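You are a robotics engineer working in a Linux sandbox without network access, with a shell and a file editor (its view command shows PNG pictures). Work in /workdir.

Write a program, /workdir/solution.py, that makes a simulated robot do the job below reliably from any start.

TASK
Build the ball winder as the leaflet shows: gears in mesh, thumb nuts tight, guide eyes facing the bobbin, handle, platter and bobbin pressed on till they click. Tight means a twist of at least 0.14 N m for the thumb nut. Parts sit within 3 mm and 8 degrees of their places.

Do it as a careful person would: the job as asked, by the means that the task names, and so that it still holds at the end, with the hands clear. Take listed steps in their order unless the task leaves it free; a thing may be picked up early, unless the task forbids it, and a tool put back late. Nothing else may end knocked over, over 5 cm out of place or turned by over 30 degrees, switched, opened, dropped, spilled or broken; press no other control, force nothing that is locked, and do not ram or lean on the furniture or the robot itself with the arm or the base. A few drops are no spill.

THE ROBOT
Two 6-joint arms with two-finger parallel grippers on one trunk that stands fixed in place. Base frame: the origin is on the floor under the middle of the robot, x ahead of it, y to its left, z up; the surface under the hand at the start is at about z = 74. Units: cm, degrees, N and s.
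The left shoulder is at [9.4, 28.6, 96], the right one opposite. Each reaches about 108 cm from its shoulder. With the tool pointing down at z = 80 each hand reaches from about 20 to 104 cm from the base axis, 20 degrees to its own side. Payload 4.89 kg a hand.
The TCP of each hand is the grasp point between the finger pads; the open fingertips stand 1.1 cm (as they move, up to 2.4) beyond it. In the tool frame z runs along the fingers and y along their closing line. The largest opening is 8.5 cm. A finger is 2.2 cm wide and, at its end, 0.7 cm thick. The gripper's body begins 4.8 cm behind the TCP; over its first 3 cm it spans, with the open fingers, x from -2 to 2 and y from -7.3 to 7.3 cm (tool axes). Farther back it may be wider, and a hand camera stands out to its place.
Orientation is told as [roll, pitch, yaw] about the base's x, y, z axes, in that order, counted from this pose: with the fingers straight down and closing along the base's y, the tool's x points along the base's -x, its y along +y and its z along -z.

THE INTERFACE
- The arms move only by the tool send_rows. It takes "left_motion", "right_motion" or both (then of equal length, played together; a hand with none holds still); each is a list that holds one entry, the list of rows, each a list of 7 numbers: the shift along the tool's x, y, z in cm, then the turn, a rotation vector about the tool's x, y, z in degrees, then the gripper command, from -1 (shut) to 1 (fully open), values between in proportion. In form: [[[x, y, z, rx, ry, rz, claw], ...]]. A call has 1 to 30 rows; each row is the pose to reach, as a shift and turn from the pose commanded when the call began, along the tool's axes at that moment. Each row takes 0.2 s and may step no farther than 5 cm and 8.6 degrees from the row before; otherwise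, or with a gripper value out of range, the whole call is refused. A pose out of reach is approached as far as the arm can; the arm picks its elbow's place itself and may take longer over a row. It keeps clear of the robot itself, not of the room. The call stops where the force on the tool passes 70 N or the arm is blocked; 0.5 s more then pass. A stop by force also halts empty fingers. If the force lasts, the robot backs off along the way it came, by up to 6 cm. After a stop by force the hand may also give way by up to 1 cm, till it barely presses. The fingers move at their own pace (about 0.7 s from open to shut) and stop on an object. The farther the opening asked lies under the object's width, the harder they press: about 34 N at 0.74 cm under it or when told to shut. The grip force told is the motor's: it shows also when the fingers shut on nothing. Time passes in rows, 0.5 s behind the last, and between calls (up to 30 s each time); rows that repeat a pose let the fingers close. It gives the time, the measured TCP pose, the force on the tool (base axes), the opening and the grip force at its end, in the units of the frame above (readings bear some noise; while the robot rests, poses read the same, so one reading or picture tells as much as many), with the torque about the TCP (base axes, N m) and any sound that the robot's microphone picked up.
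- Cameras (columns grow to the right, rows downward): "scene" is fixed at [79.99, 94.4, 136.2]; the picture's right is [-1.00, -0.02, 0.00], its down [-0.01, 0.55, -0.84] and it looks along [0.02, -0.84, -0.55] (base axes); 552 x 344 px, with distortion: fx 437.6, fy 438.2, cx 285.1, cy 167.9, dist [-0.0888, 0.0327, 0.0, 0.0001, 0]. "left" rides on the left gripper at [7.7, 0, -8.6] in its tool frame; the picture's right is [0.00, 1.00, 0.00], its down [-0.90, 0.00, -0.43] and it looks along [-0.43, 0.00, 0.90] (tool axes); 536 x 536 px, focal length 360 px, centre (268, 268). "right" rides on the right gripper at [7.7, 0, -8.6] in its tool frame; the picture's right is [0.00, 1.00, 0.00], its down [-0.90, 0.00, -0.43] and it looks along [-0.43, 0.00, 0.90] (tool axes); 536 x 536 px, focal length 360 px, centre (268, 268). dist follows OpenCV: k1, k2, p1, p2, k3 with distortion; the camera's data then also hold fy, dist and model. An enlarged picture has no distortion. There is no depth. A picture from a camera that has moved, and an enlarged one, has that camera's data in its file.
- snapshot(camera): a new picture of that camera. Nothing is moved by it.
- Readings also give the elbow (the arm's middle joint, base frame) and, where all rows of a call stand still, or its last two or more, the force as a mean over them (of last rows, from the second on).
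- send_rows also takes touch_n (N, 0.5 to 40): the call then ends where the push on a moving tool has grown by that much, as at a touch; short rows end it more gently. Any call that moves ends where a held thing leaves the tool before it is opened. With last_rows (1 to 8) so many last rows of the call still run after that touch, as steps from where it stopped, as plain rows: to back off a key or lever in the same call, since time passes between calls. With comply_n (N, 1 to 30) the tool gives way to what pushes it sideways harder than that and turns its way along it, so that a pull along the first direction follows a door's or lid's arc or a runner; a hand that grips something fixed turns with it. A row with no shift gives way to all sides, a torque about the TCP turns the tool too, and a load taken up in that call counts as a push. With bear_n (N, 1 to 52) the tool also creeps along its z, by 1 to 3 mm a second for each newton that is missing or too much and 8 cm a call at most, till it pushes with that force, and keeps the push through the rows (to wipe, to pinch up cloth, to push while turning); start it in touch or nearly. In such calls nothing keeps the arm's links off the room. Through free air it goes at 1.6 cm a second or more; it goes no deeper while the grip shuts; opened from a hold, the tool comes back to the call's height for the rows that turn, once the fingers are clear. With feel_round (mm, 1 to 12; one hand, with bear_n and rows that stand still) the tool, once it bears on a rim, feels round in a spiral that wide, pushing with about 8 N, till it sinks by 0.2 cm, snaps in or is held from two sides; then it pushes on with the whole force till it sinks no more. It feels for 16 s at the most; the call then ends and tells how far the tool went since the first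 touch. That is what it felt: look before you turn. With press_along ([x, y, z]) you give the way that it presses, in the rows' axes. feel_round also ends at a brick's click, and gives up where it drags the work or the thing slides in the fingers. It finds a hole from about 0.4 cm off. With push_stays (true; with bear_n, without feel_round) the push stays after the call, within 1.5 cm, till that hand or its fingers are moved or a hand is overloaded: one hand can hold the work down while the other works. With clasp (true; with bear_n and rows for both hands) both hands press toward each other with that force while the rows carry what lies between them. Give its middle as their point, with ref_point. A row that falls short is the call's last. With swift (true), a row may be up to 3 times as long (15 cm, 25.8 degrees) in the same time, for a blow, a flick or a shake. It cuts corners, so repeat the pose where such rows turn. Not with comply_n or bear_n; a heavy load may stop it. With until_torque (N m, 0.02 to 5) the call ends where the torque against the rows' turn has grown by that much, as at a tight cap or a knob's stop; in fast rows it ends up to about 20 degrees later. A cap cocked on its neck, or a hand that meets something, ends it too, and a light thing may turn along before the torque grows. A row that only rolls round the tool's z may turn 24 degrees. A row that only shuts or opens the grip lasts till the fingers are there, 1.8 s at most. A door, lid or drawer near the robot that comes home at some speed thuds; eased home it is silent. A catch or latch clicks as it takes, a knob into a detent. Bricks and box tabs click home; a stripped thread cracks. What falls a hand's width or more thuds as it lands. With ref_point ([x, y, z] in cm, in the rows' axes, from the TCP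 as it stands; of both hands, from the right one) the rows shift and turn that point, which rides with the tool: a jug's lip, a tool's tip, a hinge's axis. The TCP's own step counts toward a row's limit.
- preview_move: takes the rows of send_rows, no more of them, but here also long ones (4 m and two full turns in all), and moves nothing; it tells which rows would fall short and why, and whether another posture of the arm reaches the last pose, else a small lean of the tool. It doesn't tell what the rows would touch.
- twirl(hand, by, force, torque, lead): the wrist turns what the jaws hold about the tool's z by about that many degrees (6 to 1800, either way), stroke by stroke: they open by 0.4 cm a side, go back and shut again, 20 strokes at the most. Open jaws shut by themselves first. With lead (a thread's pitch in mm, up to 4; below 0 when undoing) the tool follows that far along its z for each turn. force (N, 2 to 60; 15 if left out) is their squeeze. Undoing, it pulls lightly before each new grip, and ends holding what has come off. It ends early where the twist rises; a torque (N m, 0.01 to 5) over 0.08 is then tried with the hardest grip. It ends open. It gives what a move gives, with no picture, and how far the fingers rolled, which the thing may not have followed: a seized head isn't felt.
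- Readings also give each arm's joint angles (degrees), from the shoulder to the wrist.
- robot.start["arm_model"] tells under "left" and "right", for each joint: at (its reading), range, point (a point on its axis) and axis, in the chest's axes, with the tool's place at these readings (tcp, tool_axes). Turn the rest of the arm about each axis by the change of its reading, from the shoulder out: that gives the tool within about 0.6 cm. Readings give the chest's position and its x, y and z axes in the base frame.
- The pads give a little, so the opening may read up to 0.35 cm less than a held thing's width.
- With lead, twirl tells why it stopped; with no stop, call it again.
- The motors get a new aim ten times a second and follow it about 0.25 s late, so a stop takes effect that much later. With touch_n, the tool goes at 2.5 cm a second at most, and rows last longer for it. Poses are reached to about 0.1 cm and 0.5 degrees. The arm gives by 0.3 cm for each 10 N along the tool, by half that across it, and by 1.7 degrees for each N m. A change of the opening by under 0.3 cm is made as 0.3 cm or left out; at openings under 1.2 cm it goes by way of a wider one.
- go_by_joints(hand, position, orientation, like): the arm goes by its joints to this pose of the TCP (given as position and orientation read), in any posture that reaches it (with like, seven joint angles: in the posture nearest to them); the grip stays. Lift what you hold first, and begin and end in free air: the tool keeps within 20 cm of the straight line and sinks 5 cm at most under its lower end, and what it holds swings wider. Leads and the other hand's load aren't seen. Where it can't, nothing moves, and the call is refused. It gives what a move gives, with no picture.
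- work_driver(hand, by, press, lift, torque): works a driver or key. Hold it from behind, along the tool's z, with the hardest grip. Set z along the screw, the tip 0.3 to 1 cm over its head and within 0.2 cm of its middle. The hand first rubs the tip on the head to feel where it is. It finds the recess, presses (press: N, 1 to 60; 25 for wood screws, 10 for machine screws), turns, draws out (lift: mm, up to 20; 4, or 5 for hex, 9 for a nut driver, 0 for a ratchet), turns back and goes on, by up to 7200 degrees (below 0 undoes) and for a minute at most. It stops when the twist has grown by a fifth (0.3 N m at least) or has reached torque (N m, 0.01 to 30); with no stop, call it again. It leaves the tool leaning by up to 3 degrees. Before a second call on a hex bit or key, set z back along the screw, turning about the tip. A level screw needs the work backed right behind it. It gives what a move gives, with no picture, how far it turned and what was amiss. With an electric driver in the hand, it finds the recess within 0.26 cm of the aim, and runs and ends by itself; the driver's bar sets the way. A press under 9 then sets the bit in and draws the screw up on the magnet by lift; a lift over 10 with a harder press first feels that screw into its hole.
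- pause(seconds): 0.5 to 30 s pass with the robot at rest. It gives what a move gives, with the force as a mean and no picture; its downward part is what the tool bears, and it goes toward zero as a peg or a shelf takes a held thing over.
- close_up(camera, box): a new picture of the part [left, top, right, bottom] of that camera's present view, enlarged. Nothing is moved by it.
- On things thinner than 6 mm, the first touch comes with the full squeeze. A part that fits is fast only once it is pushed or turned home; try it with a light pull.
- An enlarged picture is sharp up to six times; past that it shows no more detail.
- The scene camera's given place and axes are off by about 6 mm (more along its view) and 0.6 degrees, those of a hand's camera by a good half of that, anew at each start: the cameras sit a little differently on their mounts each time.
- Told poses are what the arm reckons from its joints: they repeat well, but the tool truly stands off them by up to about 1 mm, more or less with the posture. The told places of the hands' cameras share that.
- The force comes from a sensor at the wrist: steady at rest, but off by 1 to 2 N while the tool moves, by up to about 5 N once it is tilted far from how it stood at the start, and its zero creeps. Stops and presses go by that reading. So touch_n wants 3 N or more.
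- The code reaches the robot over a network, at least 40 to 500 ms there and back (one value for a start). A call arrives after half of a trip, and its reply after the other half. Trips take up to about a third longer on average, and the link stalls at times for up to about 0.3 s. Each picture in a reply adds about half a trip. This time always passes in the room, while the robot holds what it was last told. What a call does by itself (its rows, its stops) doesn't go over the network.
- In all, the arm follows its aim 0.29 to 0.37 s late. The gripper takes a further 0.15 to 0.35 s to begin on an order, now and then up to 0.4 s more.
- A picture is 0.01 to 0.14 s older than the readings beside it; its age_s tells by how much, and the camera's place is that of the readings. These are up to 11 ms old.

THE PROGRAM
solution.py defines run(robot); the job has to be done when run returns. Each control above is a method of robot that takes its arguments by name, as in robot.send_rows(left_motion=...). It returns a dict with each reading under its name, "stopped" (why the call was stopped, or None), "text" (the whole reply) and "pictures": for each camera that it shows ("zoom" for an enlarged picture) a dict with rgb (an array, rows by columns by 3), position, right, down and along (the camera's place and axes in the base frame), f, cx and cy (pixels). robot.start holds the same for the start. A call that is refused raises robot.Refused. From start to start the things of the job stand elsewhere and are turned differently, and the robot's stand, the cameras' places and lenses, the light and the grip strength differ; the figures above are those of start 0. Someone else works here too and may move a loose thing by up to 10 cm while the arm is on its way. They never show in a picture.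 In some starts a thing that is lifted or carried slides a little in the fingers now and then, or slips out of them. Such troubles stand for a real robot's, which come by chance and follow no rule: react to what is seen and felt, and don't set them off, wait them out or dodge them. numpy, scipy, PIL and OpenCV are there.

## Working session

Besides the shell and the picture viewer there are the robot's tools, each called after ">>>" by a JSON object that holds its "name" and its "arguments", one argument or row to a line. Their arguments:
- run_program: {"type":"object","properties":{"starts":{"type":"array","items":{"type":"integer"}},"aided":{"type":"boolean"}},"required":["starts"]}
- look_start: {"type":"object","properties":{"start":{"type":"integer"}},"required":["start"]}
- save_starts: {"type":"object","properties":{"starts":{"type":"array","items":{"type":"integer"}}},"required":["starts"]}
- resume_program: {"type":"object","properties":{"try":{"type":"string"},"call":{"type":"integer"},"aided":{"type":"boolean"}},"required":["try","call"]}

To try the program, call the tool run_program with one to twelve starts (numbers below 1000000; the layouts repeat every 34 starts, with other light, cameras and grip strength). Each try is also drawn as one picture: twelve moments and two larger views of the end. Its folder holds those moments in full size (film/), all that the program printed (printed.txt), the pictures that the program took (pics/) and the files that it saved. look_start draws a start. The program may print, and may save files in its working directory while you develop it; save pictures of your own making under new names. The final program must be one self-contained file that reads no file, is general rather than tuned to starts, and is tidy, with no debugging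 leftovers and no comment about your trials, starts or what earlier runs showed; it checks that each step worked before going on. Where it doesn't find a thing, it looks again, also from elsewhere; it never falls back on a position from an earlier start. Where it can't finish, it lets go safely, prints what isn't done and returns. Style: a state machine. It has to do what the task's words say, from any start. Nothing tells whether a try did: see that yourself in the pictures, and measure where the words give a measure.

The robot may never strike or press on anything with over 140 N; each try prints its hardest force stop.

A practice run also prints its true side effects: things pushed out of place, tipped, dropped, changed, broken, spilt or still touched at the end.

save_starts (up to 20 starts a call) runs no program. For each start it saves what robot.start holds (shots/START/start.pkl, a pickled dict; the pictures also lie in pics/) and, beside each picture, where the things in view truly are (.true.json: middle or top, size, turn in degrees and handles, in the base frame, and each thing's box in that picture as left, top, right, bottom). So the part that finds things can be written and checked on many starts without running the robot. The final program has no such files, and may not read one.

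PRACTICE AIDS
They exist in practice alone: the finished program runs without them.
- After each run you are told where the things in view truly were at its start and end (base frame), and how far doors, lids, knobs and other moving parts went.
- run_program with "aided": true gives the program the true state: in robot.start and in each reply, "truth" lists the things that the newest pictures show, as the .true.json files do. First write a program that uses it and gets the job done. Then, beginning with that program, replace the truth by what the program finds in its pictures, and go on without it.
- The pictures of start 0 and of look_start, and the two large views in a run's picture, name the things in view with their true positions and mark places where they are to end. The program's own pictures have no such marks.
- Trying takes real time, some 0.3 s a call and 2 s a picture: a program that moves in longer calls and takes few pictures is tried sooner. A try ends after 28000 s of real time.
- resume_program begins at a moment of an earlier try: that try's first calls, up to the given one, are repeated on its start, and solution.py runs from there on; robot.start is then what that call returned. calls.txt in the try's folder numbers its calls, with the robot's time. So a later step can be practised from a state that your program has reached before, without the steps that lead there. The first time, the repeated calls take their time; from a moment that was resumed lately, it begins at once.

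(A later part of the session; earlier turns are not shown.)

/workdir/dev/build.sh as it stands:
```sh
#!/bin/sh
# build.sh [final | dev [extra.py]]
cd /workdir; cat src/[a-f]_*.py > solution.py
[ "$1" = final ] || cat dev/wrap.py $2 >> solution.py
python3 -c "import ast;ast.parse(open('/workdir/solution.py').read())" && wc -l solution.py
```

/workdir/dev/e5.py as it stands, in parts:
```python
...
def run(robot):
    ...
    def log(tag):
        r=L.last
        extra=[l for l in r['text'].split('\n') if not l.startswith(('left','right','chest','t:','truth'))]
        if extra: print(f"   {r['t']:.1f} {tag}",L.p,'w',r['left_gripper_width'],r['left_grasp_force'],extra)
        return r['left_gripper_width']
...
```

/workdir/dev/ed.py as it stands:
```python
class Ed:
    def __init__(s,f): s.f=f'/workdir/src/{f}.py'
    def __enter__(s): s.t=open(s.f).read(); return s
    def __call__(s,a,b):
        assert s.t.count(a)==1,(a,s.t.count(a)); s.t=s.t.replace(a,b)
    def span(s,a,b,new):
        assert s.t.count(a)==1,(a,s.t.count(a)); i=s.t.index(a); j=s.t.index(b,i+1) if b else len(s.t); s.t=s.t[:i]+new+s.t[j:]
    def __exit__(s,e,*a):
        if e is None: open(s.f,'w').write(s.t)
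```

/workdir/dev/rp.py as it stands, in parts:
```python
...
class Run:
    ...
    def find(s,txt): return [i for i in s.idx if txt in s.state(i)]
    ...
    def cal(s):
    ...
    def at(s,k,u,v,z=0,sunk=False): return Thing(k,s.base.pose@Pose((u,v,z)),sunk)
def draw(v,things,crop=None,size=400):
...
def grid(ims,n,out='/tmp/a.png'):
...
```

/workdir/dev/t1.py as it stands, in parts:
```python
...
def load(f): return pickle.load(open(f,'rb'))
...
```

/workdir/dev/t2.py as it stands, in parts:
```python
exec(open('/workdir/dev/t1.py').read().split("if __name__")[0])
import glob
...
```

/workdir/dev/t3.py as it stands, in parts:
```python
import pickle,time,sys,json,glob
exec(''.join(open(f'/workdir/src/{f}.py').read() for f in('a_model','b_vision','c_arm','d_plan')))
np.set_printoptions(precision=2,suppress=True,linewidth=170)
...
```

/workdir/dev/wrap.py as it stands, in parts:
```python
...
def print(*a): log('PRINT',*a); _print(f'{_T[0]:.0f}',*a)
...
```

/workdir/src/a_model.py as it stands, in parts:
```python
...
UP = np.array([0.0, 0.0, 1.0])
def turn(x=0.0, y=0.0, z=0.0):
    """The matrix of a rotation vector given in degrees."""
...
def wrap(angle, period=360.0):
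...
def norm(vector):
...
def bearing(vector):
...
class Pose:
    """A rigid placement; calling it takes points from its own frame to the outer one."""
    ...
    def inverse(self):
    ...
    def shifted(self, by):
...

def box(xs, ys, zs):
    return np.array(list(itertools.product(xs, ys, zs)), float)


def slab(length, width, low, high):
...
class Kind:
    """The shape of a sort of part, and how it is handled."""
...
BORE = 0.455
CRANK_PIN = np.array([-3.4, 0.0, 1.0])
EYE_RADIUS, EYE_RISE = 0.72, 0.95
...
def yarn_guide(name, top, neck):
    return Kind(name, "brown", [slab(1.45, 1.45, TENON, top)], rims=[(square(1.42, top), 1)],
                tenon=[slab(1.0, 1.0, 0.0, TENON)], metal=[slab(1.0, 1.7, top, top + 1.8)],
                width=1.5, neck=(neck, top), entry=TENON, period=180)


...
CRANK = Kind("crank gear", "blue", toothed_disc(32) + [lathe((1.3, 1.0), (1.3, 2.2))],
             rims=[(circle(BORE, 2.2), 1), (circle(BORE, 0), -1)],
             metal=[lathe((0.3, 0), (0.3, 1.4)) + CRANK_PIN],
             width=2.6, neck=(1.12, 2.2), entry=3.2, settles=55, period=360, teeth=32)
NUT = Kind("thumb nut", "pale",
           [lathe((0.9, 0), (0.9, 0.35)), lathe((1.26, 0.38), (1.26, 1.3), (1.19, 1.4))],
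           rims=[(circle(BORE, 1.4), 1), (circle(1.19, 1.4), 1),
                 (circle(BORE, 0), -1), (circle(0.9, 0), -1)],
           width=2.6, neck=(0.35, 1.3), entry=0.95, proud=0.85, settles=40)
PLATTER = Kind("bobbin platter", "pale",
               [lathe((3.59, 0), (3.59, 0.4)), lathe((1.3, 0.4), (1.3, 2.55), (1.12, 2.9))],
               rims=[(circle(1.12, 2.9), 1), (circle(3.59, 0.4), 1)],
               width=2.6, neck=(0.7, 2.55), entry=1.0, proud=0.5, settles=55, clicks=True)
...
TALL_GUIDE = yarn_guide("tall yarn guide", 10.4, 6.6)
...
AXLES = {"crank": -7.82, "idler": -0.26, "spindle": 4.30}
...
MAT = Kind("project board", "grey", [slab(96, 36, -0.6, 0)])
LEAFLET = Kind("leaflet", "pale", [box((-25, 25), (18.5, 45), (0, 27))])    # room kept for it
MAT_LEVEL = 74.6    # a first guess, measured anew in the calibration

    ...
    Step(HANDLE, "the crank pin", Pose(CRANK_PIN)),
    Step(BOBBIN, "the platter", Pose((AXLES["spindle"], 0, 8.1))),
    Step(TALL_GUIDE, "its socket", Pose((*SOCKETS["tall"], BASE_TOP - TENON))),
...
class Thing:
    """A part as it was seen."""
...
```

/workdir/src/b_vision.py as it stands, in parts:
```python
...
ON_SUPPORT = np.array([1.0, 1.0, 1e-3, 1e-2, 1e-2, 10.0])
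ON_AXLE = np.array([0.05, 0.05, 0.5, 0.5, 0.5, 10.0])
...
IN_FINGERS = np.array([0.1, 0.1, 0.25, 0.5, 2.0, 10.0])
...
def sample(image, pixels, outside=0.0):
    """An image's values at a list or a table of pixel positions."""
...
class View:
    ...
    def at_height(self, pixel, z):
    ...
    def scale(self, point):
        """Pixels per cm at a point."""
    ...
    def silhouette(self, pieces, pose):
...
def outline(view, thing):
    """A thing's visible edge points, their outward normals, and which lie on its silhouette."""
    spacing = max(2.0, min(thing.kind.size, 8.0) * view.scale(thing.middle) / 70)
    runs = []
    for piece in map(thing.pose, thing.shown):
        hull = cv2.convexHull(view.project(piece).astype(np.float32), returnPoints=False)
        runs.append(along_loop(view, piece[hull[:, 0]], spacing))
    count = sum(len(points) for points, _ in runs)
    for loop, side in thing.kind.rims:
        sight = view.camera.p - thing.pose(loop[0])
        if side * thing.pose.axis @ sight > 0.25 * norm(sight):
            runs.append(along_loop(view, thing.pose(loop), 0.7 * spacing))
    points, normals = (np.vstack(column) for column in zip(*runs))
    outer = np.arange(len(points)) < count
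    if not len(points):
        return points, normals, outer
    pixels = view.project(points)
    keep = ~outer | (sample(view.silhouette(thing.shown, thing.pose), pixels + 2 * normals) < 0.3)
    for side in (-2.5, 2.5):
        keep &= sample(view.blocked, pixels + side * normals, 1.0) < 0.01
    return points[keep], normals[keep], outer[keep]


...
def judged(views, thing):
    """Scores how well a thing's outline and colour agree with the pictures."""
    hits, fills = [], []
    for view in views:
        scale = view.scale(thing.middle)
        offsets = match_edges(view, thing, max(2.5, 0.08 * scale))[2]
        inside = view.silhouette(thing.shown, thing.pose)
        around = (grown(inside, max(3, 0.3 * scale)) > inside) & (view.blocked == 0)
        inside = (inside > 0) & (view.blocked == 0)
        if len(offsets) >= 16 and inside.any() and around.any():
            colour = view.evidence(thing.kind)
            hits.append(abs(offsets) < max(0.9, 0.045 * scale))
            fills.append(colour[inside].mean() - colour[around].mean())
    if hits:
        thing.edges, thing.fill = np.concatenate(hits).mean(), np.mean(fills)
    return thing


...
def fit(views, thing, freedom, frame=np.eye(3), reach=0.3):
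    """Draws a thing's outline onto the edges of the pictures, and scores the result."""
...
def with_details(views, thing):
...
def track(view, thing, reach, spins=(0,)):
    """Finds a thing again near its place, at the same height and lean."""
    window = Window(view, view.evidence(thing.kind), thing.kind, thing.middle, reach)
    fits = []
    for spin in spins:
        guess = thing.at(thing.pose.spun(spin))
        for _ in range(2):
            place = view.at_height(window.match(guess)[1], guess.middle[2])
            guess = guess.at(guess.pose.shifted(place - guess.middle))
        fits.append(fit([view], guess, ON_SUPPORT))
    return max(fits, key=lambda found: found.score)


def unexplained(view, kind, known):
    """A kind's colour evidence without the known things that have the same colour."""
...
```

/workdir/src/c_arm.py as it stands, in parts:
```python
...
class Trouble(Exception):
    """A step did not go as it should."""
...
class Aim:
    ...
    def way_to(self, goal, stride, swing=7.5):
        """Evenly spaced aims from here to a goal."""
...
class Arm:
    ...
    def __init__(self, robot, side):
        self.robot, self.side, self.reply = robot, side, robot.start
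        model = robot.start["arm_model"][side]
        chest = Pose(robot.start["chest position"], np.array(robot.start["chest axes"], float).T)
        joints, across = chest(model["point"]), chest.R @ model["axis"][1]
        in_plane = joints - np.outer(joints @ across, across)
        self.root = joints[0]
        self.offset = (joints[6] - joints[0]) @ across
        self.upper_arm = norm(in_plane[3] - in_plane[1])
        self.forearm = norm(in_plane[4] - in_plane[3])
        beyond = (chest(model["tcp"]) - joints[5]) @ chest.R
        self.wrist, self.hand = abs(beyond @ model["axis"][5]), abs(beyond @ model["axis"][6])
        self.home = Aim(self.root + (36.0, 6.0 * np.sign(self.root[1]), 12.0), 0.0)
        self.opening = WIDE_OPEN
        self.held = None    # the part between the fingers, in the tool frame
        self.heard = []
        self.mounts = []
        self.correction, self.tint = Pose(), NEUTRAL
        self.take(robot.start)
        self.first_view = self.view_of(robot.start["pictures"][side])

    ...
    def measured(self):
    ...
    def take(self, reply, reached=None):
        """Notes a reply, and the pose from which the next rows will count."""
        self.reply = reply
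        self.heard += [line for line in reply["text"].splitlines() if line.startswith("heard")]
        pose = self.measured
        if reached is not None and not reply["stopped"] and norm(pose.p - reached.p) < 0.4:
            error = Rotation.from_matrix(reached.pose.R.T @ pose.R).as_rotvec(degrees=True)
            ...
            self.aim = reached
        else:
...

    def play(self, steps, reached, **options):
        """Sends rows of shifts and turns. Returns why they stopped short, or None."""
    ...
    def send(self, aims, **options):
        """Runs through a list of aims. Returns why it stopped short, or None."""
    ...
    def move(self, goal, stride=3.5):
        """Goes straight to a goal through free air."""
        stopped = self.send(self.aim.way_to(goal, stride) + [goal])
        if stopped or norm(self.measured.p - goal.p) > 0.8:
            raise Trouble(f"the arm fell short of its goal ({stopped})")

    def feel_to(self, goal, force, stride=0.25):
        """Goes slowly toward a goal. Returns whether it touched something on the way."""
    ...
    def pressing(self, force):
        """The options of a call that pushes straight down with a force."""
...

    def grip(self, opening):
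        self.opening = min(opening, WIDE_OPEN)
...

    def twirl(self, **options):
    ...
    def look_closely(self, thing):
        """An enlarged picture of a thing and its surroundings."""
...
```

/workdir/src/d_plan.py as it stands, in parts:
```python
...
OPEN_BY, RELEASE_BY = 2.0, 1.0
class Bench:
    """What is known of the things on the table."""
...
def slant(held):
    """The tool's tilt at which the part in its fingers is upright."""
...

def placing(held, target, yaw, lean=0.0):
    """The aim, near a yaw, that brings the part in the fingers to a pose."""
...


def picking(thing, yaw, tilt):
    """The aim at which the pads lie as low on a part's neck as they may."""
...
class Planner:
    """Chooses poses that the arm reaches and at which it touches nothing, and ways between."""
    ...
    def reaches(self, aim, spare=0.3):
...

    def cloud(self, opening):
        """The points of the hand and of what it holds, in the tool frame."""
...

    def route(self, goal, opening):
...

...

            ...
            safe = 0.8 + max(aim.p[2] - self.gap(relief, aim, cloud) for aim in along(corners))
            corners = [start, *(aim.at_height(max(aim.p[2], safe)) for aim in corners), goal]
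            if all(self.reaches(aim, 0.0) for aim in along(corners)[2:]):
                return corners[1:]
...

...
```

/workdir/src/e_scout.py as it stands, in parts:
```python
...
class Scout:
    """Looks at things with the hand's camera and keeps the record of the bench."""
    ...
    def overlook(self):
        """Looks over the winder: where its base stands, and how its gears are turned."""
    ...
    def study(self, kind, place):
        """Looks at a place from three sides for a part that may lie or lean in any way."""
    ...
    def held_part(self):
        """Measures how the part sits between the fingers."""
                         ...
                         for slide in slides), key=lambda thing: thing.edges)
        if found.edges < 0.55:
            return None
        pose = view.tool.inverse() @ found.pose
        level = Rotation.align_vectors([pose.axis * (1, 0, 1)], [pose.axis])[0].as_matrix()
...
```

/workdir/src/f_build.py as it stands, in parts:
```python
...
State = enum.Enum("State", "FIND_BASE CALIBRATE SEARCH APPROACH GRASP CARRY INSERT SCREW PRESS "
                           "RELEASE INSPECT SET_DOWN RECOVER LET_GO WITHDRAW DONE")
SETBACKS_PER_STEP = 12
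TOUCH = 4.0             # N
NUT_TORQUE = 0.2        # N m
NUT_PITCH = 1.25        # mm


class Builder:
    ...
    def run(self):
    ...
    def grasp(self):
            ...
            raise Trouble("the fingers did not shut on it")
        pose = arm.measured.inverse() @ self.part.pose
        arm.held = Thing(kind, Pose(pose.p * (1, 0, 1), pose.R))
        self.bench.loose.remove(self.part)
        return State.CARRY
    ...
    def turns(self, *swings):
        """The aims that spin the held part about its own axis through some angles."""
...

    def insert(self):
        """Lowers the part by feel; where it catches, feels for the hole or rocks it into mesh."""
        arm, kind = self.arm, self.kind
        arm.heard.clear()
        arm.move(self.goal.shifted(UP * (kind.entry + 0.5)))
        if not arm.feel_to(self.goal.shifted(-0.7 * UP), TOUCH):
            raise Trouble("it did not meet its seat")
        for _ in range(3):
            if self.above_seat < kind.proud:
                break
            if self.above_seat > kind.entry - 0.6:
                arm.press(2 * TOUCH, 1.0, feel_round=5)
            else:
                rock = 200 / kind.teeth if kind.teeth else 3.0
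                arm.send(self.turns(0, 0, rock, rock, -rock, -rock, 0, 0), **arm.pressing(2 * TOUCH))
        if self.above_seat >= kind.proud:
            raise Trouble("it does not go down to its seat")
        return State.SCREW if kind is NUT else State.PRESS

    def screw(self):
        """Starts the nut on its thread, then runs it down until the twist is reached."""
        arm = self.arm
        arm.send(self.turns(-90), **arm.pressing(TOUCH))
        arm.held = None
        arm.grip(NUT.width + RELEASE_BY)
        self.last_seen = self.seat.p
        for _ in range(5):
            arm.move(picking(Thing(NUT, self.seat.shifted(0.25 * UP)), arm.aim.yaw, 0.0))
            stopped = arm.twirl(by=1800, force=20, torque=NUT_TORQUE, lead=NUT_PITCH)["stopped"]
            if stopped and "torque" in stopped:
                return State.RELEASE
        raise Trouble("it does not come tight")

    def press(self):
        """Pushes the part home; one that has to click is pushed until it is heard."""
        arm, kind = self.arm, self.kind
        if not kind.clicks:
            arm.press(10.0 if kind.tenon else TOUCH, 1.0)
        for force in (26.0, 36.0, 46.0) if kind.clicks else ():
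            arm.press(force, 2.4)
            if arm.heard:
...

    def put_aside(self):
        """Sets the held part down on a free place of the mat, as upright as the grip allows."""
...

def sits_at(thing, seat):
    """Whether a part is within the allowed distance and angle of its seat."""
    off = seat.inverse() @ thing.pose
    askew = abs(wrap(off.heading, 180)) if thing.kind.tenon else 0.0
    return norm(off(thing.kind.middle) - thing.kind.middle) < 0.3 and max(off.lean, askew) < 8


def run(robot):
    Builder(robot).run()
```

```bash
cd /workdir && cat > /tmp/e.py <<'E'
import sys; sys.path.insert(0,'/workdir/dev')
from ed import Ed
with Ed('a_model') as e:
    e('''def box(xs, ys, zs):
    return np.array(list(itertools.product(xs, ys, zs)), float)''','''def box(*axes):
    return np.array(list(itertools.product(*axes)), float)''')
    e('[-3.4, 0.0, 1.0]','[-3.3, 0.0, 1.0]')
    e('slab(1.0, 1.7, top, top + 1.8)','slab(0.4, 1.7, top, top + 1.8)')
    e('(AXLES["spindle"], 0, 8.1)','(AXLES["spindle"], 0, 8.3)')
    e('''LEAFLET = Kind("leaflet", "pale", [box((-25, 25), (18.5, 45), (0, 27))])    # room kept for it
''','''LEAFLET = Kind("room kept for the leaflet", "pale",
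               [box((-36, 36), (17, 45), (0, 12)), box((-36, 36), (21, 45), (0, 27))])
''')
with Ed('b_vision') as e:
    e('''        if side * thing.pose.axis @ sight > 0.25 * norm(sight):
''','''        if side * thing.pose.axis @ sight > 0.25 * norm(sight) and norm(loop[0, :2]) * scale > 6:
''')
    e('''    spacing = max(2.0, min(thing.kind.size, 8.0) * view.scale(thing.middle) / 70)
''','''    scale = view.scale(thing.middle)
    spacing = max(2.0, min(thing.kind.size, 8.0) * scale / 70)
''')
    e('''    for side in (-2.5, 2.5):
''','''    keep &= sample(view.silhouette(thing.kind.metal, thing.pose), pixels) < 0.3
    for side in (-2.5, 2.5):
''')
    e('''    fits = []
    for spin in spins:''','''    fits = [fit([view], thing, ON_SUPPORT)]
    for spin in spins:''')
with Ed('c_arm') as e:
    e('''        self.heard = []
''','''        self.clicked = False
''')
    e('''        self.heard += [line for line in reply["text"].splitlines() if line.startswith("heard")]
''','''        self.clicked |= any(sound in str(reply.get("heard")) for sound in ("snap", "click"))
''')
    e('''    def grip(self, opening):''','''    def rise(self, height):
        """Goes straight up from wherever a push has left the tool."""
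        self.play([(*(height * UP @ self.commanded.R), 0, 0, 0)] * 2, None)

    def grip(self, opening):''')
    e('''        stopped = self.send(self.aim.way_to(goal, stride) + [goal])
        if stopped or norm(self.measured.p - goal.p) > 0.8:
            raise Trouble(f"the arm fell short of its goal ({stopped})")
''','''        for _ in range(2):
            if stopped := self.send(self.aim.way_to(goal, stride) + [goal]):
                raise Trouble(stopped)
            if self.aim is goal:
                return
        if norm(self.measured.p - goal.p) > 0.8:
            raise Trouble("the arm fell short of its goal")
''')
with Ed('d_plan') as e:
    e('''def placing(''','''def between_pads(thing, tool):
    """A part in the frame of the tool, as the shut pads centre it and square it up."""
    pose = tool.inverse() @ thing.pose
    rotation = Rotation.align_vectors([pose.axis * (1, 0, 1)], [pose.axis])[0].as_matrix() @ pose.R
    if thing.kind.tenon:
        rotation = rotation @ turn(z=wrap(bearing(rotation[1]), 90))
    return Thing(thing.kind, Pose(pose.p * (1, 0, 1), rotation))


def placing(''')
    e('''    def cloud(self, opening):''','''    def drawn_in(self, aim):
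        """An aim brought a little toward the shoulder if it is out of reach."""
        inward = (self.arm.root - aim.p) * (1, 1, 0)
        nearer = (aim.shifted(by * inward / norm(inward)) for by in np.arange(0, 5, 0.5))
        return next((near for near in nearer if self.reaches(near, 0.15)), aim)

    def cloud(self, opening):''')
    e('''            corners = [start, *(aim.at_height(max(aim.p[2], safe)) for aim in corners), goal]
''','''            raised = (aim.at_height(max(aim.p[2], safe)) for aim in corners)
            corners = [start, *map(self.drawn_in, raised), goal]
''')
with Ed('e_scout') as e:
    e.span('''        if found.edges < 0.55:
            return None
''',None,'''        return between_pads(found, view.tool) if found.edges > 0.55 else None
''')
with Ed('f_build') as e:
    e('''        pose = arm.measured.inverse() @ self.part.pose
        arm.held = Thing(kind, Pose(pose.p * (1, 0, 1), pose.R))
''','''        arm.held = between_pads(self.part, arm.measured)
''')
    e.span('    def insert(self):','    def put_aside(self):','''    def insert(self):
        """Lowers the part by feel; where it catches, feels for the hole or rocks it into mesh."""
        arm, kind = self.arm, self.kind
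        arm.clicked = False
        arm.move(self.goal.shifted(UP * (kind.entry + 0.5)))
        if not arm.feel_to(self.goal.shifted(-0.7 * UP), TOUCH):
            raise Trouble("it did not meet its seat")
        for attempt in itertools.count():
            if self.above_seat < kind.proud or arm.clicked:
                return State.SCREW if kind is NUT else State.PRESS
            if attempt == 0:
                arm.press(NUDGE, 1.2)
            elif attempt > 3:
                raise Trouble("it does not go down to its seat")
            elif self.above_seat > kind.entry - 0.4:
                arm.press(NUDGE, 1.0, feel_round=5)
            else:
                rock = 200 / kind.teeth if kind.teeth else 3.0
                arm.send(self.turns(0, 0, rock, rock, -rock, -rock, 0, 0), **arm.pressing(NUDGE))

    def screw(self):
        """Starts the nut on its thread, then runs it down until the twist is reached."""
        arm = self.arm
        arm.send(self.turns(-90), **arm.pressing(TOUCH))
        arm.held = None
        arm.grip(NUT.width + RELEASE_BY)
        arm.rise(0.3)
        self.last_seen = self.seat.p
        for height in (0.65, 0.35, 0.2, 0.2, 0.2):
            arm.move(picking(Thing(NUT, self.seat.shifted(height * UP)), arm.aim.yaw, 0.0))
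            stopped = arm.twirl(by=1800, force=20, torque=NUT_TORQUE, lead=NUT_PITCH)["stopped"]
            if stopped and "torque" in stopped:
                return State.RELEASE
        raise Trouble("it does not come tight")

    def press(self):
        """Pushes the part home; one that has to click is pushed until it is heard."""
        arm, kind = self.arm, self.kind
        if not kind.clicks:
            arm.press(10.0 if kind.tenon else TOUCH, 1.0)
            return State.RELEASE
        for force in CLICK_FORCES:
            arm.press(force, 2.4)
            if arm.clicked:
                return State.RELEASE
        raise Trouble("it does not click")

    def release(self):
        arm, bench = self.arm, self.bench
        arm.held = None
        bench.built[self.todo[0]] = bench.base.pose.inverse() @ self.seat
        arm.grip(self.kind.width + RELEASE_BY)
        arm.rise(3.0)
        return State.INSPECT

    def inspect(self):
        """Checks in a picture that the part sits on its seat."""
        bench, step = self.bench, self.todo[0]
        self.scout.overlook()
        seat = bench.base.pose @ bench.built.pop(step)
        expected = Thing(step.kind, seat, True)
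        view = self.arm.look_closely(expected)
        found = with_details([view], fit([view], expected, ON_AXLE))
        if found.edges < 0.5 or not sits_at(found, seat):
            self.last_seen = expected.middle
            found = self.scout.study(step.kind, expected.middle)
            if not (sits_at(found, seat) if found else step.kind.clicks):
                bench.loose += [found] if found else []
                raise Trouble("it is not on its seat")
        bench.built[step] = bench.base.pose.inverse() @ seat
        self.todo.pop(0)
        self.setbacks, self.last_seen = 0, None
        return State.APPROACH if self.todo else State.WITHDRAW

''')
    e('''TOUCH = 4.0             # N
NUT_TORQUE = 0.2        # N m
NUT_PITCH = 1.25        # mm
''','''TOUCH, NUDGE = 4.0, 8.0
CLICK_FORCES = (26.0, 36.0, 46.0)
NUT_TORQUE = 0.2
NUT_PITCH = 1.25        # mm
''')
    e.span('def sits_at(','def run(robot)','''def sits_at(thing, seat):
    """Whether a part is on its seat; one that has clicked on may have turned with its gear."""
    off, kind = seat.inverse() @ thing.pose, thing.kind
    askew = abs(wrap(off.heading, 180)) if kind.tenon else 0.0
    return (norm(off(kind.middle) - kind.middle) < (1.5 if kind.clicks else 0.3)
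            and max(off.lean, askew) < 8)


''')
E
python3 /tmp/e.py && cat > /tmp/t.py <<'E'
exec(open('/workdir/dev/rp.py').read())
ims=[]
def trial(r,kind,key,u,v_,z,sunk):
    g=r.find('GRASP '+key)[-1];v=r.view(g);t=with_details([v],track(v,r.at(kind,u,v_,z,sunk),2.0));print(r.base.pose.inverse()(t.pose.p),t.edges)
    j=[i for i in range(g,g+4) if r.R[i][2].get('left_grasp_force',0)>10][0]
    r.arm.take(r.R[j][2]);h=between_pads(t,r.arm.measured)
    c=r.find('CARRY '+key)[-1];view=r.view(c)
    r.arm.held=h;r.arm.look_closely=lambda t:view
    S=Scout(Planner(r.arm,Bench(r.base)));t0=time.time();n=S.held_part()
    f0=fit([view],h.at(view.tool@h.pose),IN_FINGERS,turn(z=r.arm.aim.yaw))
    th=judged([view],n.at(view.tool@n.pose))
    print(h.pose.p,slant(h),h.pose.heading,'->',n.pose.p,slant(n),n.pose.heading,f0.edges,th.edges,time.time()-t0)
    ims.append(draw(view,[th],None,600))
trial(Run('009_start5').cal(),TALL_GUIDE,'tall',32.5,3,.4,True)
trial(Run('009_start3').cal(),CRANK,'crank',-26,4,0,False)
grid(ims,2)
E
python3 /tmp/t.py
```

```text
[32.5   3.01  0.4 ] 0.9084967320261438
[-0.34  0.    9.1 ] -0.3997339241402507 8.319161859137929e-15 -> [-0.43  0.    8.97] 0.6558090435124312 6.936292071556707e-15 1.0 1.0 0.043592214584350586
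[-26.04   4.11   0.  ] 0.8461538461538461
[ 1.12 -0.    3.61] -20.099709899971607 -51.992530049962 -> [1.28 0.   4.01] -21.53159298812864 -47.967318840015885 0.7439024390243902 0.9935691318327974 1.8904848098754883
```

View /tmp/a.png

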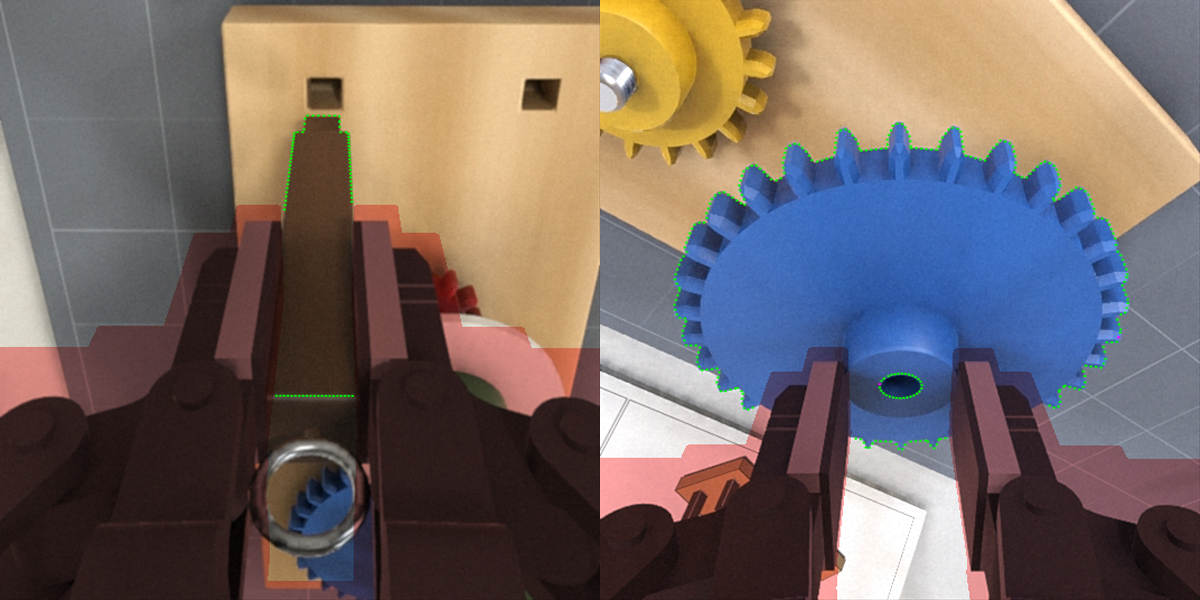

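```bash
cd /workdir && python3 - <<'E'
import pickle
R=pickle.load(open('/workdir/runs/009_start5/rec.pkl','rb'))
print(repr(R[234][2]['heard']), R[235][2].get('heard'))
E
dev/build.sh dev
```

```text
'snap' None
1764 solution.py
```

>>> {"name": "run_program", "arguments": {
  "starts": [100,101,102,103,104,105,106,107]
}}

```text
start 100: the program ran to its end; ended at 1015 s after 368 calls; force stops 0; side effects: none; picture: runs/010_start100/film.png
truly, at the start (base frame, cm): winder base middle [79.9, 6.9, 78.0], turned -135.0 degrees; thrust collar middle [79.2, 26.0, 75.0], turned -135.0 degrees; thrust collar middle [75.0, 21.7, 75.0], turned -135.0 degrees; thrust collar middle [70.7, 17.5, 75.0], turned -135.0 degrees; crank gear middle [101.1, 22.3, 75.8], turned -135.0 degrees; idler gear middle [89.9, 30.9, 75.7], turned -135.0 degrees; spindle pinion middle [97.7, 37.2, 77.2], turned -135.0 degrees; short yarn guide middle [63.8, -13.2, 79.1], turned -135.0 degrees; tall yarn guide middle [58.9, -18.1, 81.1], turned -135.0 degrees; thumb nut middle [65.7, 12.6, 75.3], turned -135.0 degrees; thumb nut middle [61.1, 8.0, 75.3], turned -135.0 degrees; crank handle middle [109.0, 31.5, 77.3], turned -135.0 degrees; bobbin platter middle [54.7, -1.9, 76.0], turned -135.0 degrees; winder bobbin middle [47.2, -9.9, 78.7], turned -135.0 degrees; guide block middle [61.4, -15.7, 75.6], turned -135.0 degrees
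truly, at the end (base frame, cm): winder base middle [79.8, 6.9, 78.0], turned -135.0 degrees; thrust collar middle [76.8, 3.9, 77.8], turned -130.0 degrees; crank gear middle [85.4, 12.4, 79.4], turned -136.0 degrees; idler gear middle [80.0, 7.1, 79.3], turned -125.0 degrees; spindle pinion middle [76.7, 3.9, 80.8], turned -135.0 degrees; short yarn guide middle [63.8, -13.2, 79.1], turned -135.0 degrees; tall yarn guide middle [58.9, -18.1, 81.1], turned -135.0 degrees; thumb nut middle [85.4, 12.4, 81.2], turned -135.0 degrees; thumb nut middle [80.0, 7.1, 81.2], turned -127.0 degrees; crank handle middle [109.0, 31.5, 77.3], turned -135.0 degrees; bobbin platter middle [54.7, -1.9, 76.0], turned -135.0 degrees; winder bobbin middle [47.2, -9.9, 78.7], turned -135.0 degrees
667 APPROACH (bobbin platter): it is no longer where it was
693 APPROACH (bobbin platter): it is no longer where it was
723 GRASP (bobbin platter): it is no longer where it was
750 APPROACH (bobbin platter): it is no longer where it was
780 GRASP (bobbin platter): it is no longer where it was
812 GRASP (bobbin platter): it is no longer where it was
844 GRASP (bobbin platter): it is no longer where it was
870 APPROACH (bobbin platter): it is no longer where it was
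895 APPROACH (bobbin platter): it is no longer where it was
925 GRASP (bobbin platter): it is no longer where it was
952 APPROACH (bobbin platter): it is no longer where it was
977 APPROACH (bobbin platter): it is no longer where it was
1008 GRASP (bobbin platter): it is no longer where it was
1014 Not done: the bobbin platter on the pinion.
1014 Not done: the crank handle on the crank pin.
1014 Not done: the winder bobbin on the platter.
1014 Not done: the tall yarn guide on its socket.
1014 Not done: the short yarn guide on its socket.
cpu 61

start 101: the program ran to its end; ended at 821 s after 319 calls; force stops 0; side effects: none; picture: runs/010_start101/film.png
truly, at the start (base frame, cm): winder base middle [84.2, 11.9, 78.0], turned -135.0 degrees; thrust collar middle [83.5, 31.0, 75.0], turned -135.0 degrees; thrust collar middle [79.3, 26.8, 75.0], turned -135.0 degrees; thrust collar middle [75.0, 22.5, 75.0], turned -135.0 degrees; crank gear middle [105.4, 27.5, 75.8], turned -135.0 degrees; idler gear middle [94.1, 36.0, 75.7], turned -135.0 degrees; spindle pinion middle [101.9, 42.3, 77.2], turned -135.0 degrees; short yarn guide middle [68.3, -8.2, 79.1], turned -135.0 degrees; tall yarn guide middle [63.4, -13.2, 81.1], turned -135.0 degrees; thumb nut middle [70.1, 17.6, 75.3], turned -135.0 degrees; thumb nut middle [65.5, 13.0, 75.3], turned -135.0 degrees; crank handle middle [113.2, 36.7, 77.3], turned -135.0 degrees; bobbin platter middle [59.1, 3.1, 76.0], turned -135.0 degrees; winder bobbin middle [51.7, -5.0, 78.7], turned -135.0 degrees; guide block middle [65.8, -10.7, 75.6], turned -135.0 degrees
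truly, at the end (base frame, cm): winder base middle [84.2, 12.0, 78.0], turned -135.0 degrees; crank gear middle [89.7, 17.5, 79.4], turned -137.0 degrees; idler gear middle [84.4, 12.1, 79.3], turned -121.0 degrees; spindle pinion middle [81.2, 8.9, 80.8], turned -138.0 degrees; short yarn guide middle [73.2, 5.7, 79.9], turned -135.0 degrees; tall yarn guide middle [78.0, 0.9, 81.9], turned -135.0 degrees; thumb nut middle [89.7, 17.5, 81.2], turned -128.0 degrees; thumb nut middle [84.4, 12.1, 81.2], turned -128.0 degrees; crank handle middle [92.1, 19.7, 81.9], turned -131.0 degrees; bobbin platter middle [81.2, 8.9, 83.9], turned -140.0 degrees; winder bobbin middle [81.2, 8.9, 87.0], turned -131.0 degrees
112 GRASP (thrust collar): it is no longer where it was
821 The ball winder is built.
cpu 30

start 102: the program ran to its end; ended at 894 s after 312 calls; force stops 0; side effects: none; picture: runs/010_start102/film.png
truly, at the start (base frame, cm): winder base middle [84.2, 11.9, 78.0], turned -135.0 degrees; thrust collar middle [83.5, 31.0, 75.0], turned -135.0 degrees; thrust collar middle [79.3, 26.8, 75.0], turned -135.0 degrees; thrust collar middle [75.0, 22.5, 75.0], turned -135.0 degrees; crank gear middle [105.4, 27.5, 75.8], turned -135.0 degrees; idler gear middle [94.1, 36.0, 75.7], turned -135.0 degrees; spindle pinion middle [101.9, 42.3, 77.2], turned -135.0 degrees; short yarn guide middle [68.3, -8.2, 79.1], turned -135.0 degrees; tall yarn guide middle [63.4, -13.2, 81.1], turned -135.0 degrees; thumb nut middle [70.1, 17.6, 75.3], turned -135.0 degrees; thumb nut middle [65.5, 13.0, 75.3], turned -135.0 degrees; crank handle middle [113.2, 36.7, 77.3], turned -135.0 degrees; bobbin platter middle [59.1, 3.1, 76.0], turned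 -135.0 degrees; winder bobbin middle [51.7, -5.0, 78.7], turned -135.0 degrees; guide block middle [65.8, -10.7, 75.6], turned -135.0 degrees
truly, at the end (base frame, cm): winder base middle [84.2, 12.0, 78.0], turned -135.0 degrees; crank gear middle [89.7, 17.5, 79.4], turned -138.0 degrees; idler gear middle [84.3, 12.1, 79.3], turned -122.0 degrees; spindle pinion middle [81.1, 8.9, 80.8], turned -135.0 degrees; short yarn guide middle [73.2, 5.7, 79.9], turned -135.0 degrees; tall yarn guide middle [77.9, 0.9, 81.9], turned -135.0 degrees; thumb nut middle [89.7, 17.5, 81.2], turned -134.0 degrees; thumb nut middle [84.3, 12.1, 81.2], turned -127.0 degrees; crank handle middle [92.1, 19.6, 81.9], turned -132.0 degrees; bobbin platter middle [81.1, 8.9, 83.9], turned -140.0 degrees; winder bobbin middle [81.1, 8.9, 87.0], turned -132.0 degrees
202 CARRY (idler gear): it slipped out of the fingers
894 The ball winder is built.
cpu 28

start 103: the program ran to its end; ended at 884 s after 374 calls; force stops 0; side effects: none; picture: runs/010_start103/film.png
truly, at the start (base frame, cm): winder base middle [84.2, 11.9, 78.0], turned -135.0 degrees; thrust collar middle [83.5, 31.0, 75.0], turned -135.0 degrees; thrust collar middle [79.3, 26.8, 75.0], turned -135.0 degrees; thrust collar middle [75.0, 22.5, 75.0], turned -135.0 degrees; crank gear middle [105.4, 27.5, 75.8], turned -135.0 degrees; idler gear middle [94.1, 36.0, 75.7], turned -135.0 degrees; spindle pinion middle [101.9, 42.3, 77.2], turned -135.0 degrees; short yarn guide middle [68.3, -8.2, 79.1], turned -135.0 degrees; tall yarn guide middle [63.4, -13.2, 81.1], turned -135.0 degrees; thumb nut middle [70.1, 17.6, 75.3], turned -135.0 degrees; thumb nut middle [65.5, 13.0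, 75.3], turned -135.0 degrees; crank handle middle [113.2, 36.7, 77.3], turned -135.0 degrees; bobbin platter middle [59.1, 3.1, 76.0], turned -135.0 degrees; winder bobbin middle [51.7, -5.0, 78.7], turned -135.0 degrees; guide block middle [65.8, -10.7, 75.6], turned -135.0 degrees; grey project board middle [82.1, 14.1, 74.3], turned -135.0 degrees
truly, at the end (base frame, cm): winder base middle [84.2, 12.0, 78.0], turned -135.0 degrees; crank gear middle [89.7, 17.5, 79.4], turned -136.0 degrees; idler gear middle [84.4, 12.1, 79.3], turned -123.0 degrees; spindle pinion middle [81.2, 8.9, 80.8], turned 43.0 degrees; short yarn guide middle [73.2, 5.7, 79.9], turned -135.0 degrees; tall yarn guide middle [78.0, 1.0, 81.9], turned -135.0 degrees; thumb nut middle [89.7, 17.5, 81.2], turned -123.0 degrees; thumb nut middle [84.4, 12.2, 81.2], turned -128.0 degrees; crank handle middle [92.1, 19.8, 81.9], turned -132.0 degrees; bobbin platter middle [81.2, 8.9, 83.9], turned -142.0 degrees; winder bobbin middle [81.2, 8.9, 87.0], turned -131.0 degrees
618 APPROACH (bobbin platter): it is no longer where it was
639 APPROACH (bobbin platter): it is no longer where it was
660 APPROACH (bobbin platter): it is no longer where it was
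686 GRASP (bobbin platter): it is no longer where it was
712 GRASP (bobbin platter): it is no longer where it was
884 The ball winder is built.
cpu 43

start 104: the program ran to its end; ended at 892 s after 326 calls; force stops 0; side effects: none; picture: runs/010_start104/film.png
truly, at the start (base frame, cm): winder base middle [84.2, 11.9, 78.0], turned -135.0 degrees; thrust collar middle [83.5, 31.0, 75.0], turned -135.0 degrees; thrust collar middle [79.3, 26.8, 75.0], turned -135.0 degrees; thrust collar middle [75.0, 22.5, 75.0], turned -135.0 degrees; crank gear middle [105.4, 27.5, 75.8], turned -135.0 degrees; idler gear middle [94.1, 36.0, 75.7], turned -135.0 degrees; spindle pinion middle [101.9, 42.3, 77.2], turned -135.0 degrees; short yarn guide middle [68.3, -8.2, 79.1], turned -135.0 degrees; tall yarn guide middle [63.4, -13.2, 81.1], turned -135.0 degrees; thumb nut middle [70.1, 17.6, 75.3], turned -135.0 degrees; thumb nut middle [65.5, 13.0, 75.3], turned -135.0 degrees; crank handle middle [113.2, 36.7, 77.3], turned -135.0 degrees; bobbin platter middle [59.1, 3.1, 76.0], turned -135.0 degrees; winder bobbin middle [51.7, -5.0, 78.7], turned -135.0 degrees; guide block middle [65.8, -10.7, 75.6], turned -135.0 degrees
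truly, at the end (base frame, cm): winder base middle [84.2, 11.9, 78.0], turned -135.0 degrees; crank gear middle [89.7, 17.4, 79.4], turned -137.0 degrees; idler gear middle [84.4, 12.1, 79.3], turned -124.0 degrees; spindle pinion middle [81.2, 8.9, 80.8], turned -135.0 degrees; short yarn guide middle [73.2, 5.7, 79.9], turned -135.0 degrees; tall yarn guide middle [78.0, 0.8, 81.9], turned -135.0 degrees; thumb nut middle [89.7, 17.4, 81.2], turned -135.0 degrees; thumb nut middle [84.4, 12.1, 81.2], turned -129.0 degrees; crank handle middle [92.1, 19.7, 81.9], turned -134.0 degrees; bobbin platter middle [81.2, 8.9, 83.9], turned -139.0 degrees; winder bobbin middle [81.2, 8.9, 87.0], turned -133.0 degrees
149 APPROACH (spindle pinion): it is no longer where it was
728 CARRY (crank handle): it slipped out of the fingers
892 The ball winder is built.
cpu 31

start 105: the program ran to its end; ended at 898 s after 316 calls; force stops 0; side effects: none; picture: runs/010_start105/film.png
truly, at the start (base frame, cm): winder base middle [82.6, 10.4, 78.0], turned -135.0 degrees; thrust collar middle [82.0, 29.5, 75.0], turned -135.0 degrees; thrust collar middle [77.8, 25.2, 75.0], turned -135.0 degrees; thrust collar middle [73.5, 21.0, 75.0], turned -135.0 degrees; crank gear middle [103.9, 25.8, 75.8], turned -135.0 degrees; idler gear middle [92.6, 34.4, 75.7], turned -135.0 degrees; spindle pinion middle [100.4, 40.7, 77.2], turned -135.0 degrees; short yarn guide middle [66.7, -9.7, 79.1], turned -135.0 degrees; tall yarn guide middle [61.7, -14.7, 81.1], turned -135.0 degrees; thumb nut middle [68.5, 16.1, 75.3], turned -135.0 degrees; thumb nut middle [63.9, 11.5, 75.3], turned -135.0 degrees; crank handle middle [111.7, 35.0, 77.3], turned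 -135.0 degrees; bobbin platter middle [57.5, 1.6, 76.0], turned -135.0 degrees; winder bobbin middle [50.1, -6.5, 78.7], turned -135.0 degrees; guide block middle [64.2, -12.2, 75.6], turned -135.0 degrees
truly, at the end (base frame, cm): winder base middle [82.6, 10.4, 78.0], turned -135.0 degrees; crank gear middle [88.1, 15.9, 79.4], turned -137.0 degrees; idler gear middle [82.8, 10.5, 79.3], turned -121.0 degrees; spindle pinion middle [79.6, 7.4, 80.8], turned -141.0 degrees; short yarn guide middle [71.6, 4.2, 79.9], turned -135.0 degrees; tall yarn guide middle [76.4, -0.6, 81.9], turned -135.0 degrees; thumb nut middle [88.2, 15.9, 81.2], turned -125.0 degrees; thumb nut middle [82.8, 10.6, 81.2], turned -114.0 degrees; crank handle middle [90.6, 18.1, 81.9], turned -132.0 degrees; bobbin platter middle [79.6, 7.4, 83.9], turned -140.0 degrees; winder bobbin middle [79.6, 7.4, 87.0], turned -132.0 degrees
58 GRASP (thrust collar): it is no longer where it was
898 The ball winder is built.
cpu 28

start 106: the program ran to its end; ended at 923 s after 316 calls; force stops 0; side effects: none; picture: runs/010_start106/film.png
truly, at the start (base frame, cm): winder base middle [84.2, 12.0, 78.0], turned -135.0 degrees; thrust collar middle [83.5, 31.0, 75.0], turned -135.0 degrees; thrust collar middle [79.3, 26.8, 75.0], turned -135.0 degrees; thrust collar middle [75.0, 22.6, 75.0], turned -135.0 degrees; crank gear middle [105.4, 27.5, 75.8], turned -135.0 degrees; idler gear middle [94.1, 36.0, 75.7], turned -135.0 degrees; spindle pinion middle [101.9, 42.4, 77.2], turned -135.0 degrees; short yarn guide middle [68.3, -8.2, 79.1], turned -135.0 degrees; tall yarn guide middle [63.4, -13.2, 81.1], turned -135.0 degrees; thumb nut middle [70.1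, 17.6, 75.3], turned -135.0 degrees; thumb nut middle [65.5, 13.0, 75.3], turned -135.0 degrees; crank handle middle [113.2, 36.7, 77.3], turned -135.0 degrees; bobbin platter middle [59.1, 3.1, 76.0], turned -135.0 degrees; winder bobbin middle [51.7, -5.0, 78.7], turned -135.0 degrees; guide block middle [65.8, -10.7, 75.6], turned -135.0 degrees; grey project board middle [82.1, 14.1, 74.3], turned -135.0 degrees
truly, at the end (base frame, cm): winder base middle [84.2, 12.0, 78.0], turned -135.0 degrees; crank gear middle [89.7, 17.5, 79.4], turned -137.0 degrees; idler gear middle [84.3, 12.1, 79.3], turned -124.0 degrees; spindle pinion middle [81.1, 8.9, 80.8], turned -134.0 degrees; short yarn guide middle [73.2, 5.7, 79.9], turned -135.0 degrees; tall yarn guide middle [78.0, 0.9, 81.9], turned -135.0 degrees; thumb nut middle [89.7, 17.5, 81.2], turned -124.0 degrees; thumb nut middle [84.4, 12.1, 81.2], turned -126.0 degrees; crank handle middle [92.1, 19.7, 81.9], turned -132.0 degrees; bobbin platter middle [81.1, 8.9, 83.9], turned -139.0 degrees; winder bobbin middle [81.1, 8.9, 87.0], turned -131.0 degrees
211 CARRY (idler gear): it slipped out of the fingers
922 The ball winder is built.
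cpu 27

start 107: the program ran to its end; ended at 761 s after 312 calls; force stops 0; side effects: none; picture: runs/010_start107/film.png
truly, at the start (base frame, cm): winder base middle [80.9, 7.9, 78.0], turned -135.0 degrees; thrust collar middle [80.2, 27.0, 75.0], turned -135.0 degrees; thrust collar middle [76.0, 22.8, 75.0], turned -135.0 degrees; thrust collar middle [71.7, 18.5, 75.0], turned -135.0 degrees; crank gear middle [102.1, 23.3, 75.8], turned -135.0 degrees; idler gear middle [90.9, 31.9, 75.7], turned -135.0 degrees; spindle pinion middle [98.7, 38.2, 77.2], turned -135.0 degrees; short yarn guide middle [64.8, -12.2, 79.1], turned -135.0 degrees; tall yarn guide middle [59.9, -17.1, 81.1], turned -135.0 degrees; thumb nut middle [66.7, 13.6, 75.3], turned -135.0 degrees; thumb nut middle [62.1, 9.0, 75.3], turned -135.0 degrees; crank handle middle [110.0, 32.5, 77.3], turned -135.0 degrees; bobbin platter middle [55.7, -0.8, 76.0], turned -135.0 degrees; winder bobbin middle [48.2, -8.9, 78.7], turned -135.0 degrees; guide block middle [62.4, -14.6, 75.6], turned -135.0 degrees; grey project board middle [78.7, 10.0, 74.3], turned -135.0 degrees
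truly, at the end (base frame, cm): winder base middle [80.8, 7.9, 78.0], turned -135.0 degrees; crank gear middle [86.3, 13.4, 79.4], turned -137.0 degrees; idler gear middle [81.0, 8.0, 79.3], turned -126.0 degrees; spindle pinion middle [77.8, 4.9, 80.8], turned -103.0 degrees; short yarn guide middle [69.8, 1.7, 79.9], turned -135.0 degrees; tall yarn guide middle [74.6, -3.2, 81.9], turned -135.0 degrees; thumb nut middle [86.4, 13.4, 81.2], turned -136.0 degrees; thumb nut middle [81.0, 8.0, 81.2], turned -116.0 degrees; crank handle middle [88.7, 15.6, 81.9], turned -132.0 degrees; bobbin platter middle [77.8, 4.9, 83.9], turned -137.0 degrees; winder bobbin middle [77.8, 4.9, 87.0], turned -135.0 degrees
96 APPROACH (thrust collar): it is no longer where it was
761 The ball winder is built.
cpu 29
```

```bash
cd /workdir && cat > /tmp/t.py <<'E'
exec(open('/workdir/dev/rp.py').read())
ims=[]
for d in ('010_start100','010_start103','010_start101'):
    r=Run(d).cal()
    for i in r.find('APPROACH bobbin pl')[:1]+r.find('GRASP bobbin pl')[:1]:
        v=r.view(i);t=track(v,r.at(PLATTER,24,-11.5),2);print(i,r.base.pose.inverse()(t.pose.p),t.edges,t.fill);ims.append(draw(v,[t],4.6,500))
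grid(ims[0::2]+ims[1::2],3)
E
python3 /tmp/t.py
```

```text
199 [ 23.95 -11.37   0.  ] 0.6092150170648464 0.8855494
226 [ 23.94 -11.37   0.  ] 0.4806378132118451 0.8901891
200 [ 23.97 -11.44   0.  ] 0.6125211505922166 0.86764705
242 [ 23.98 -11.45   0.  ] 0.4439359267734554 0.83004373
219 [ 23.98 -11.52   0.  ] 0.6463620981387479 0.939543
222 [ 23.96 -11.48   0.  ] 0.6542056074766355 0.9153762
```

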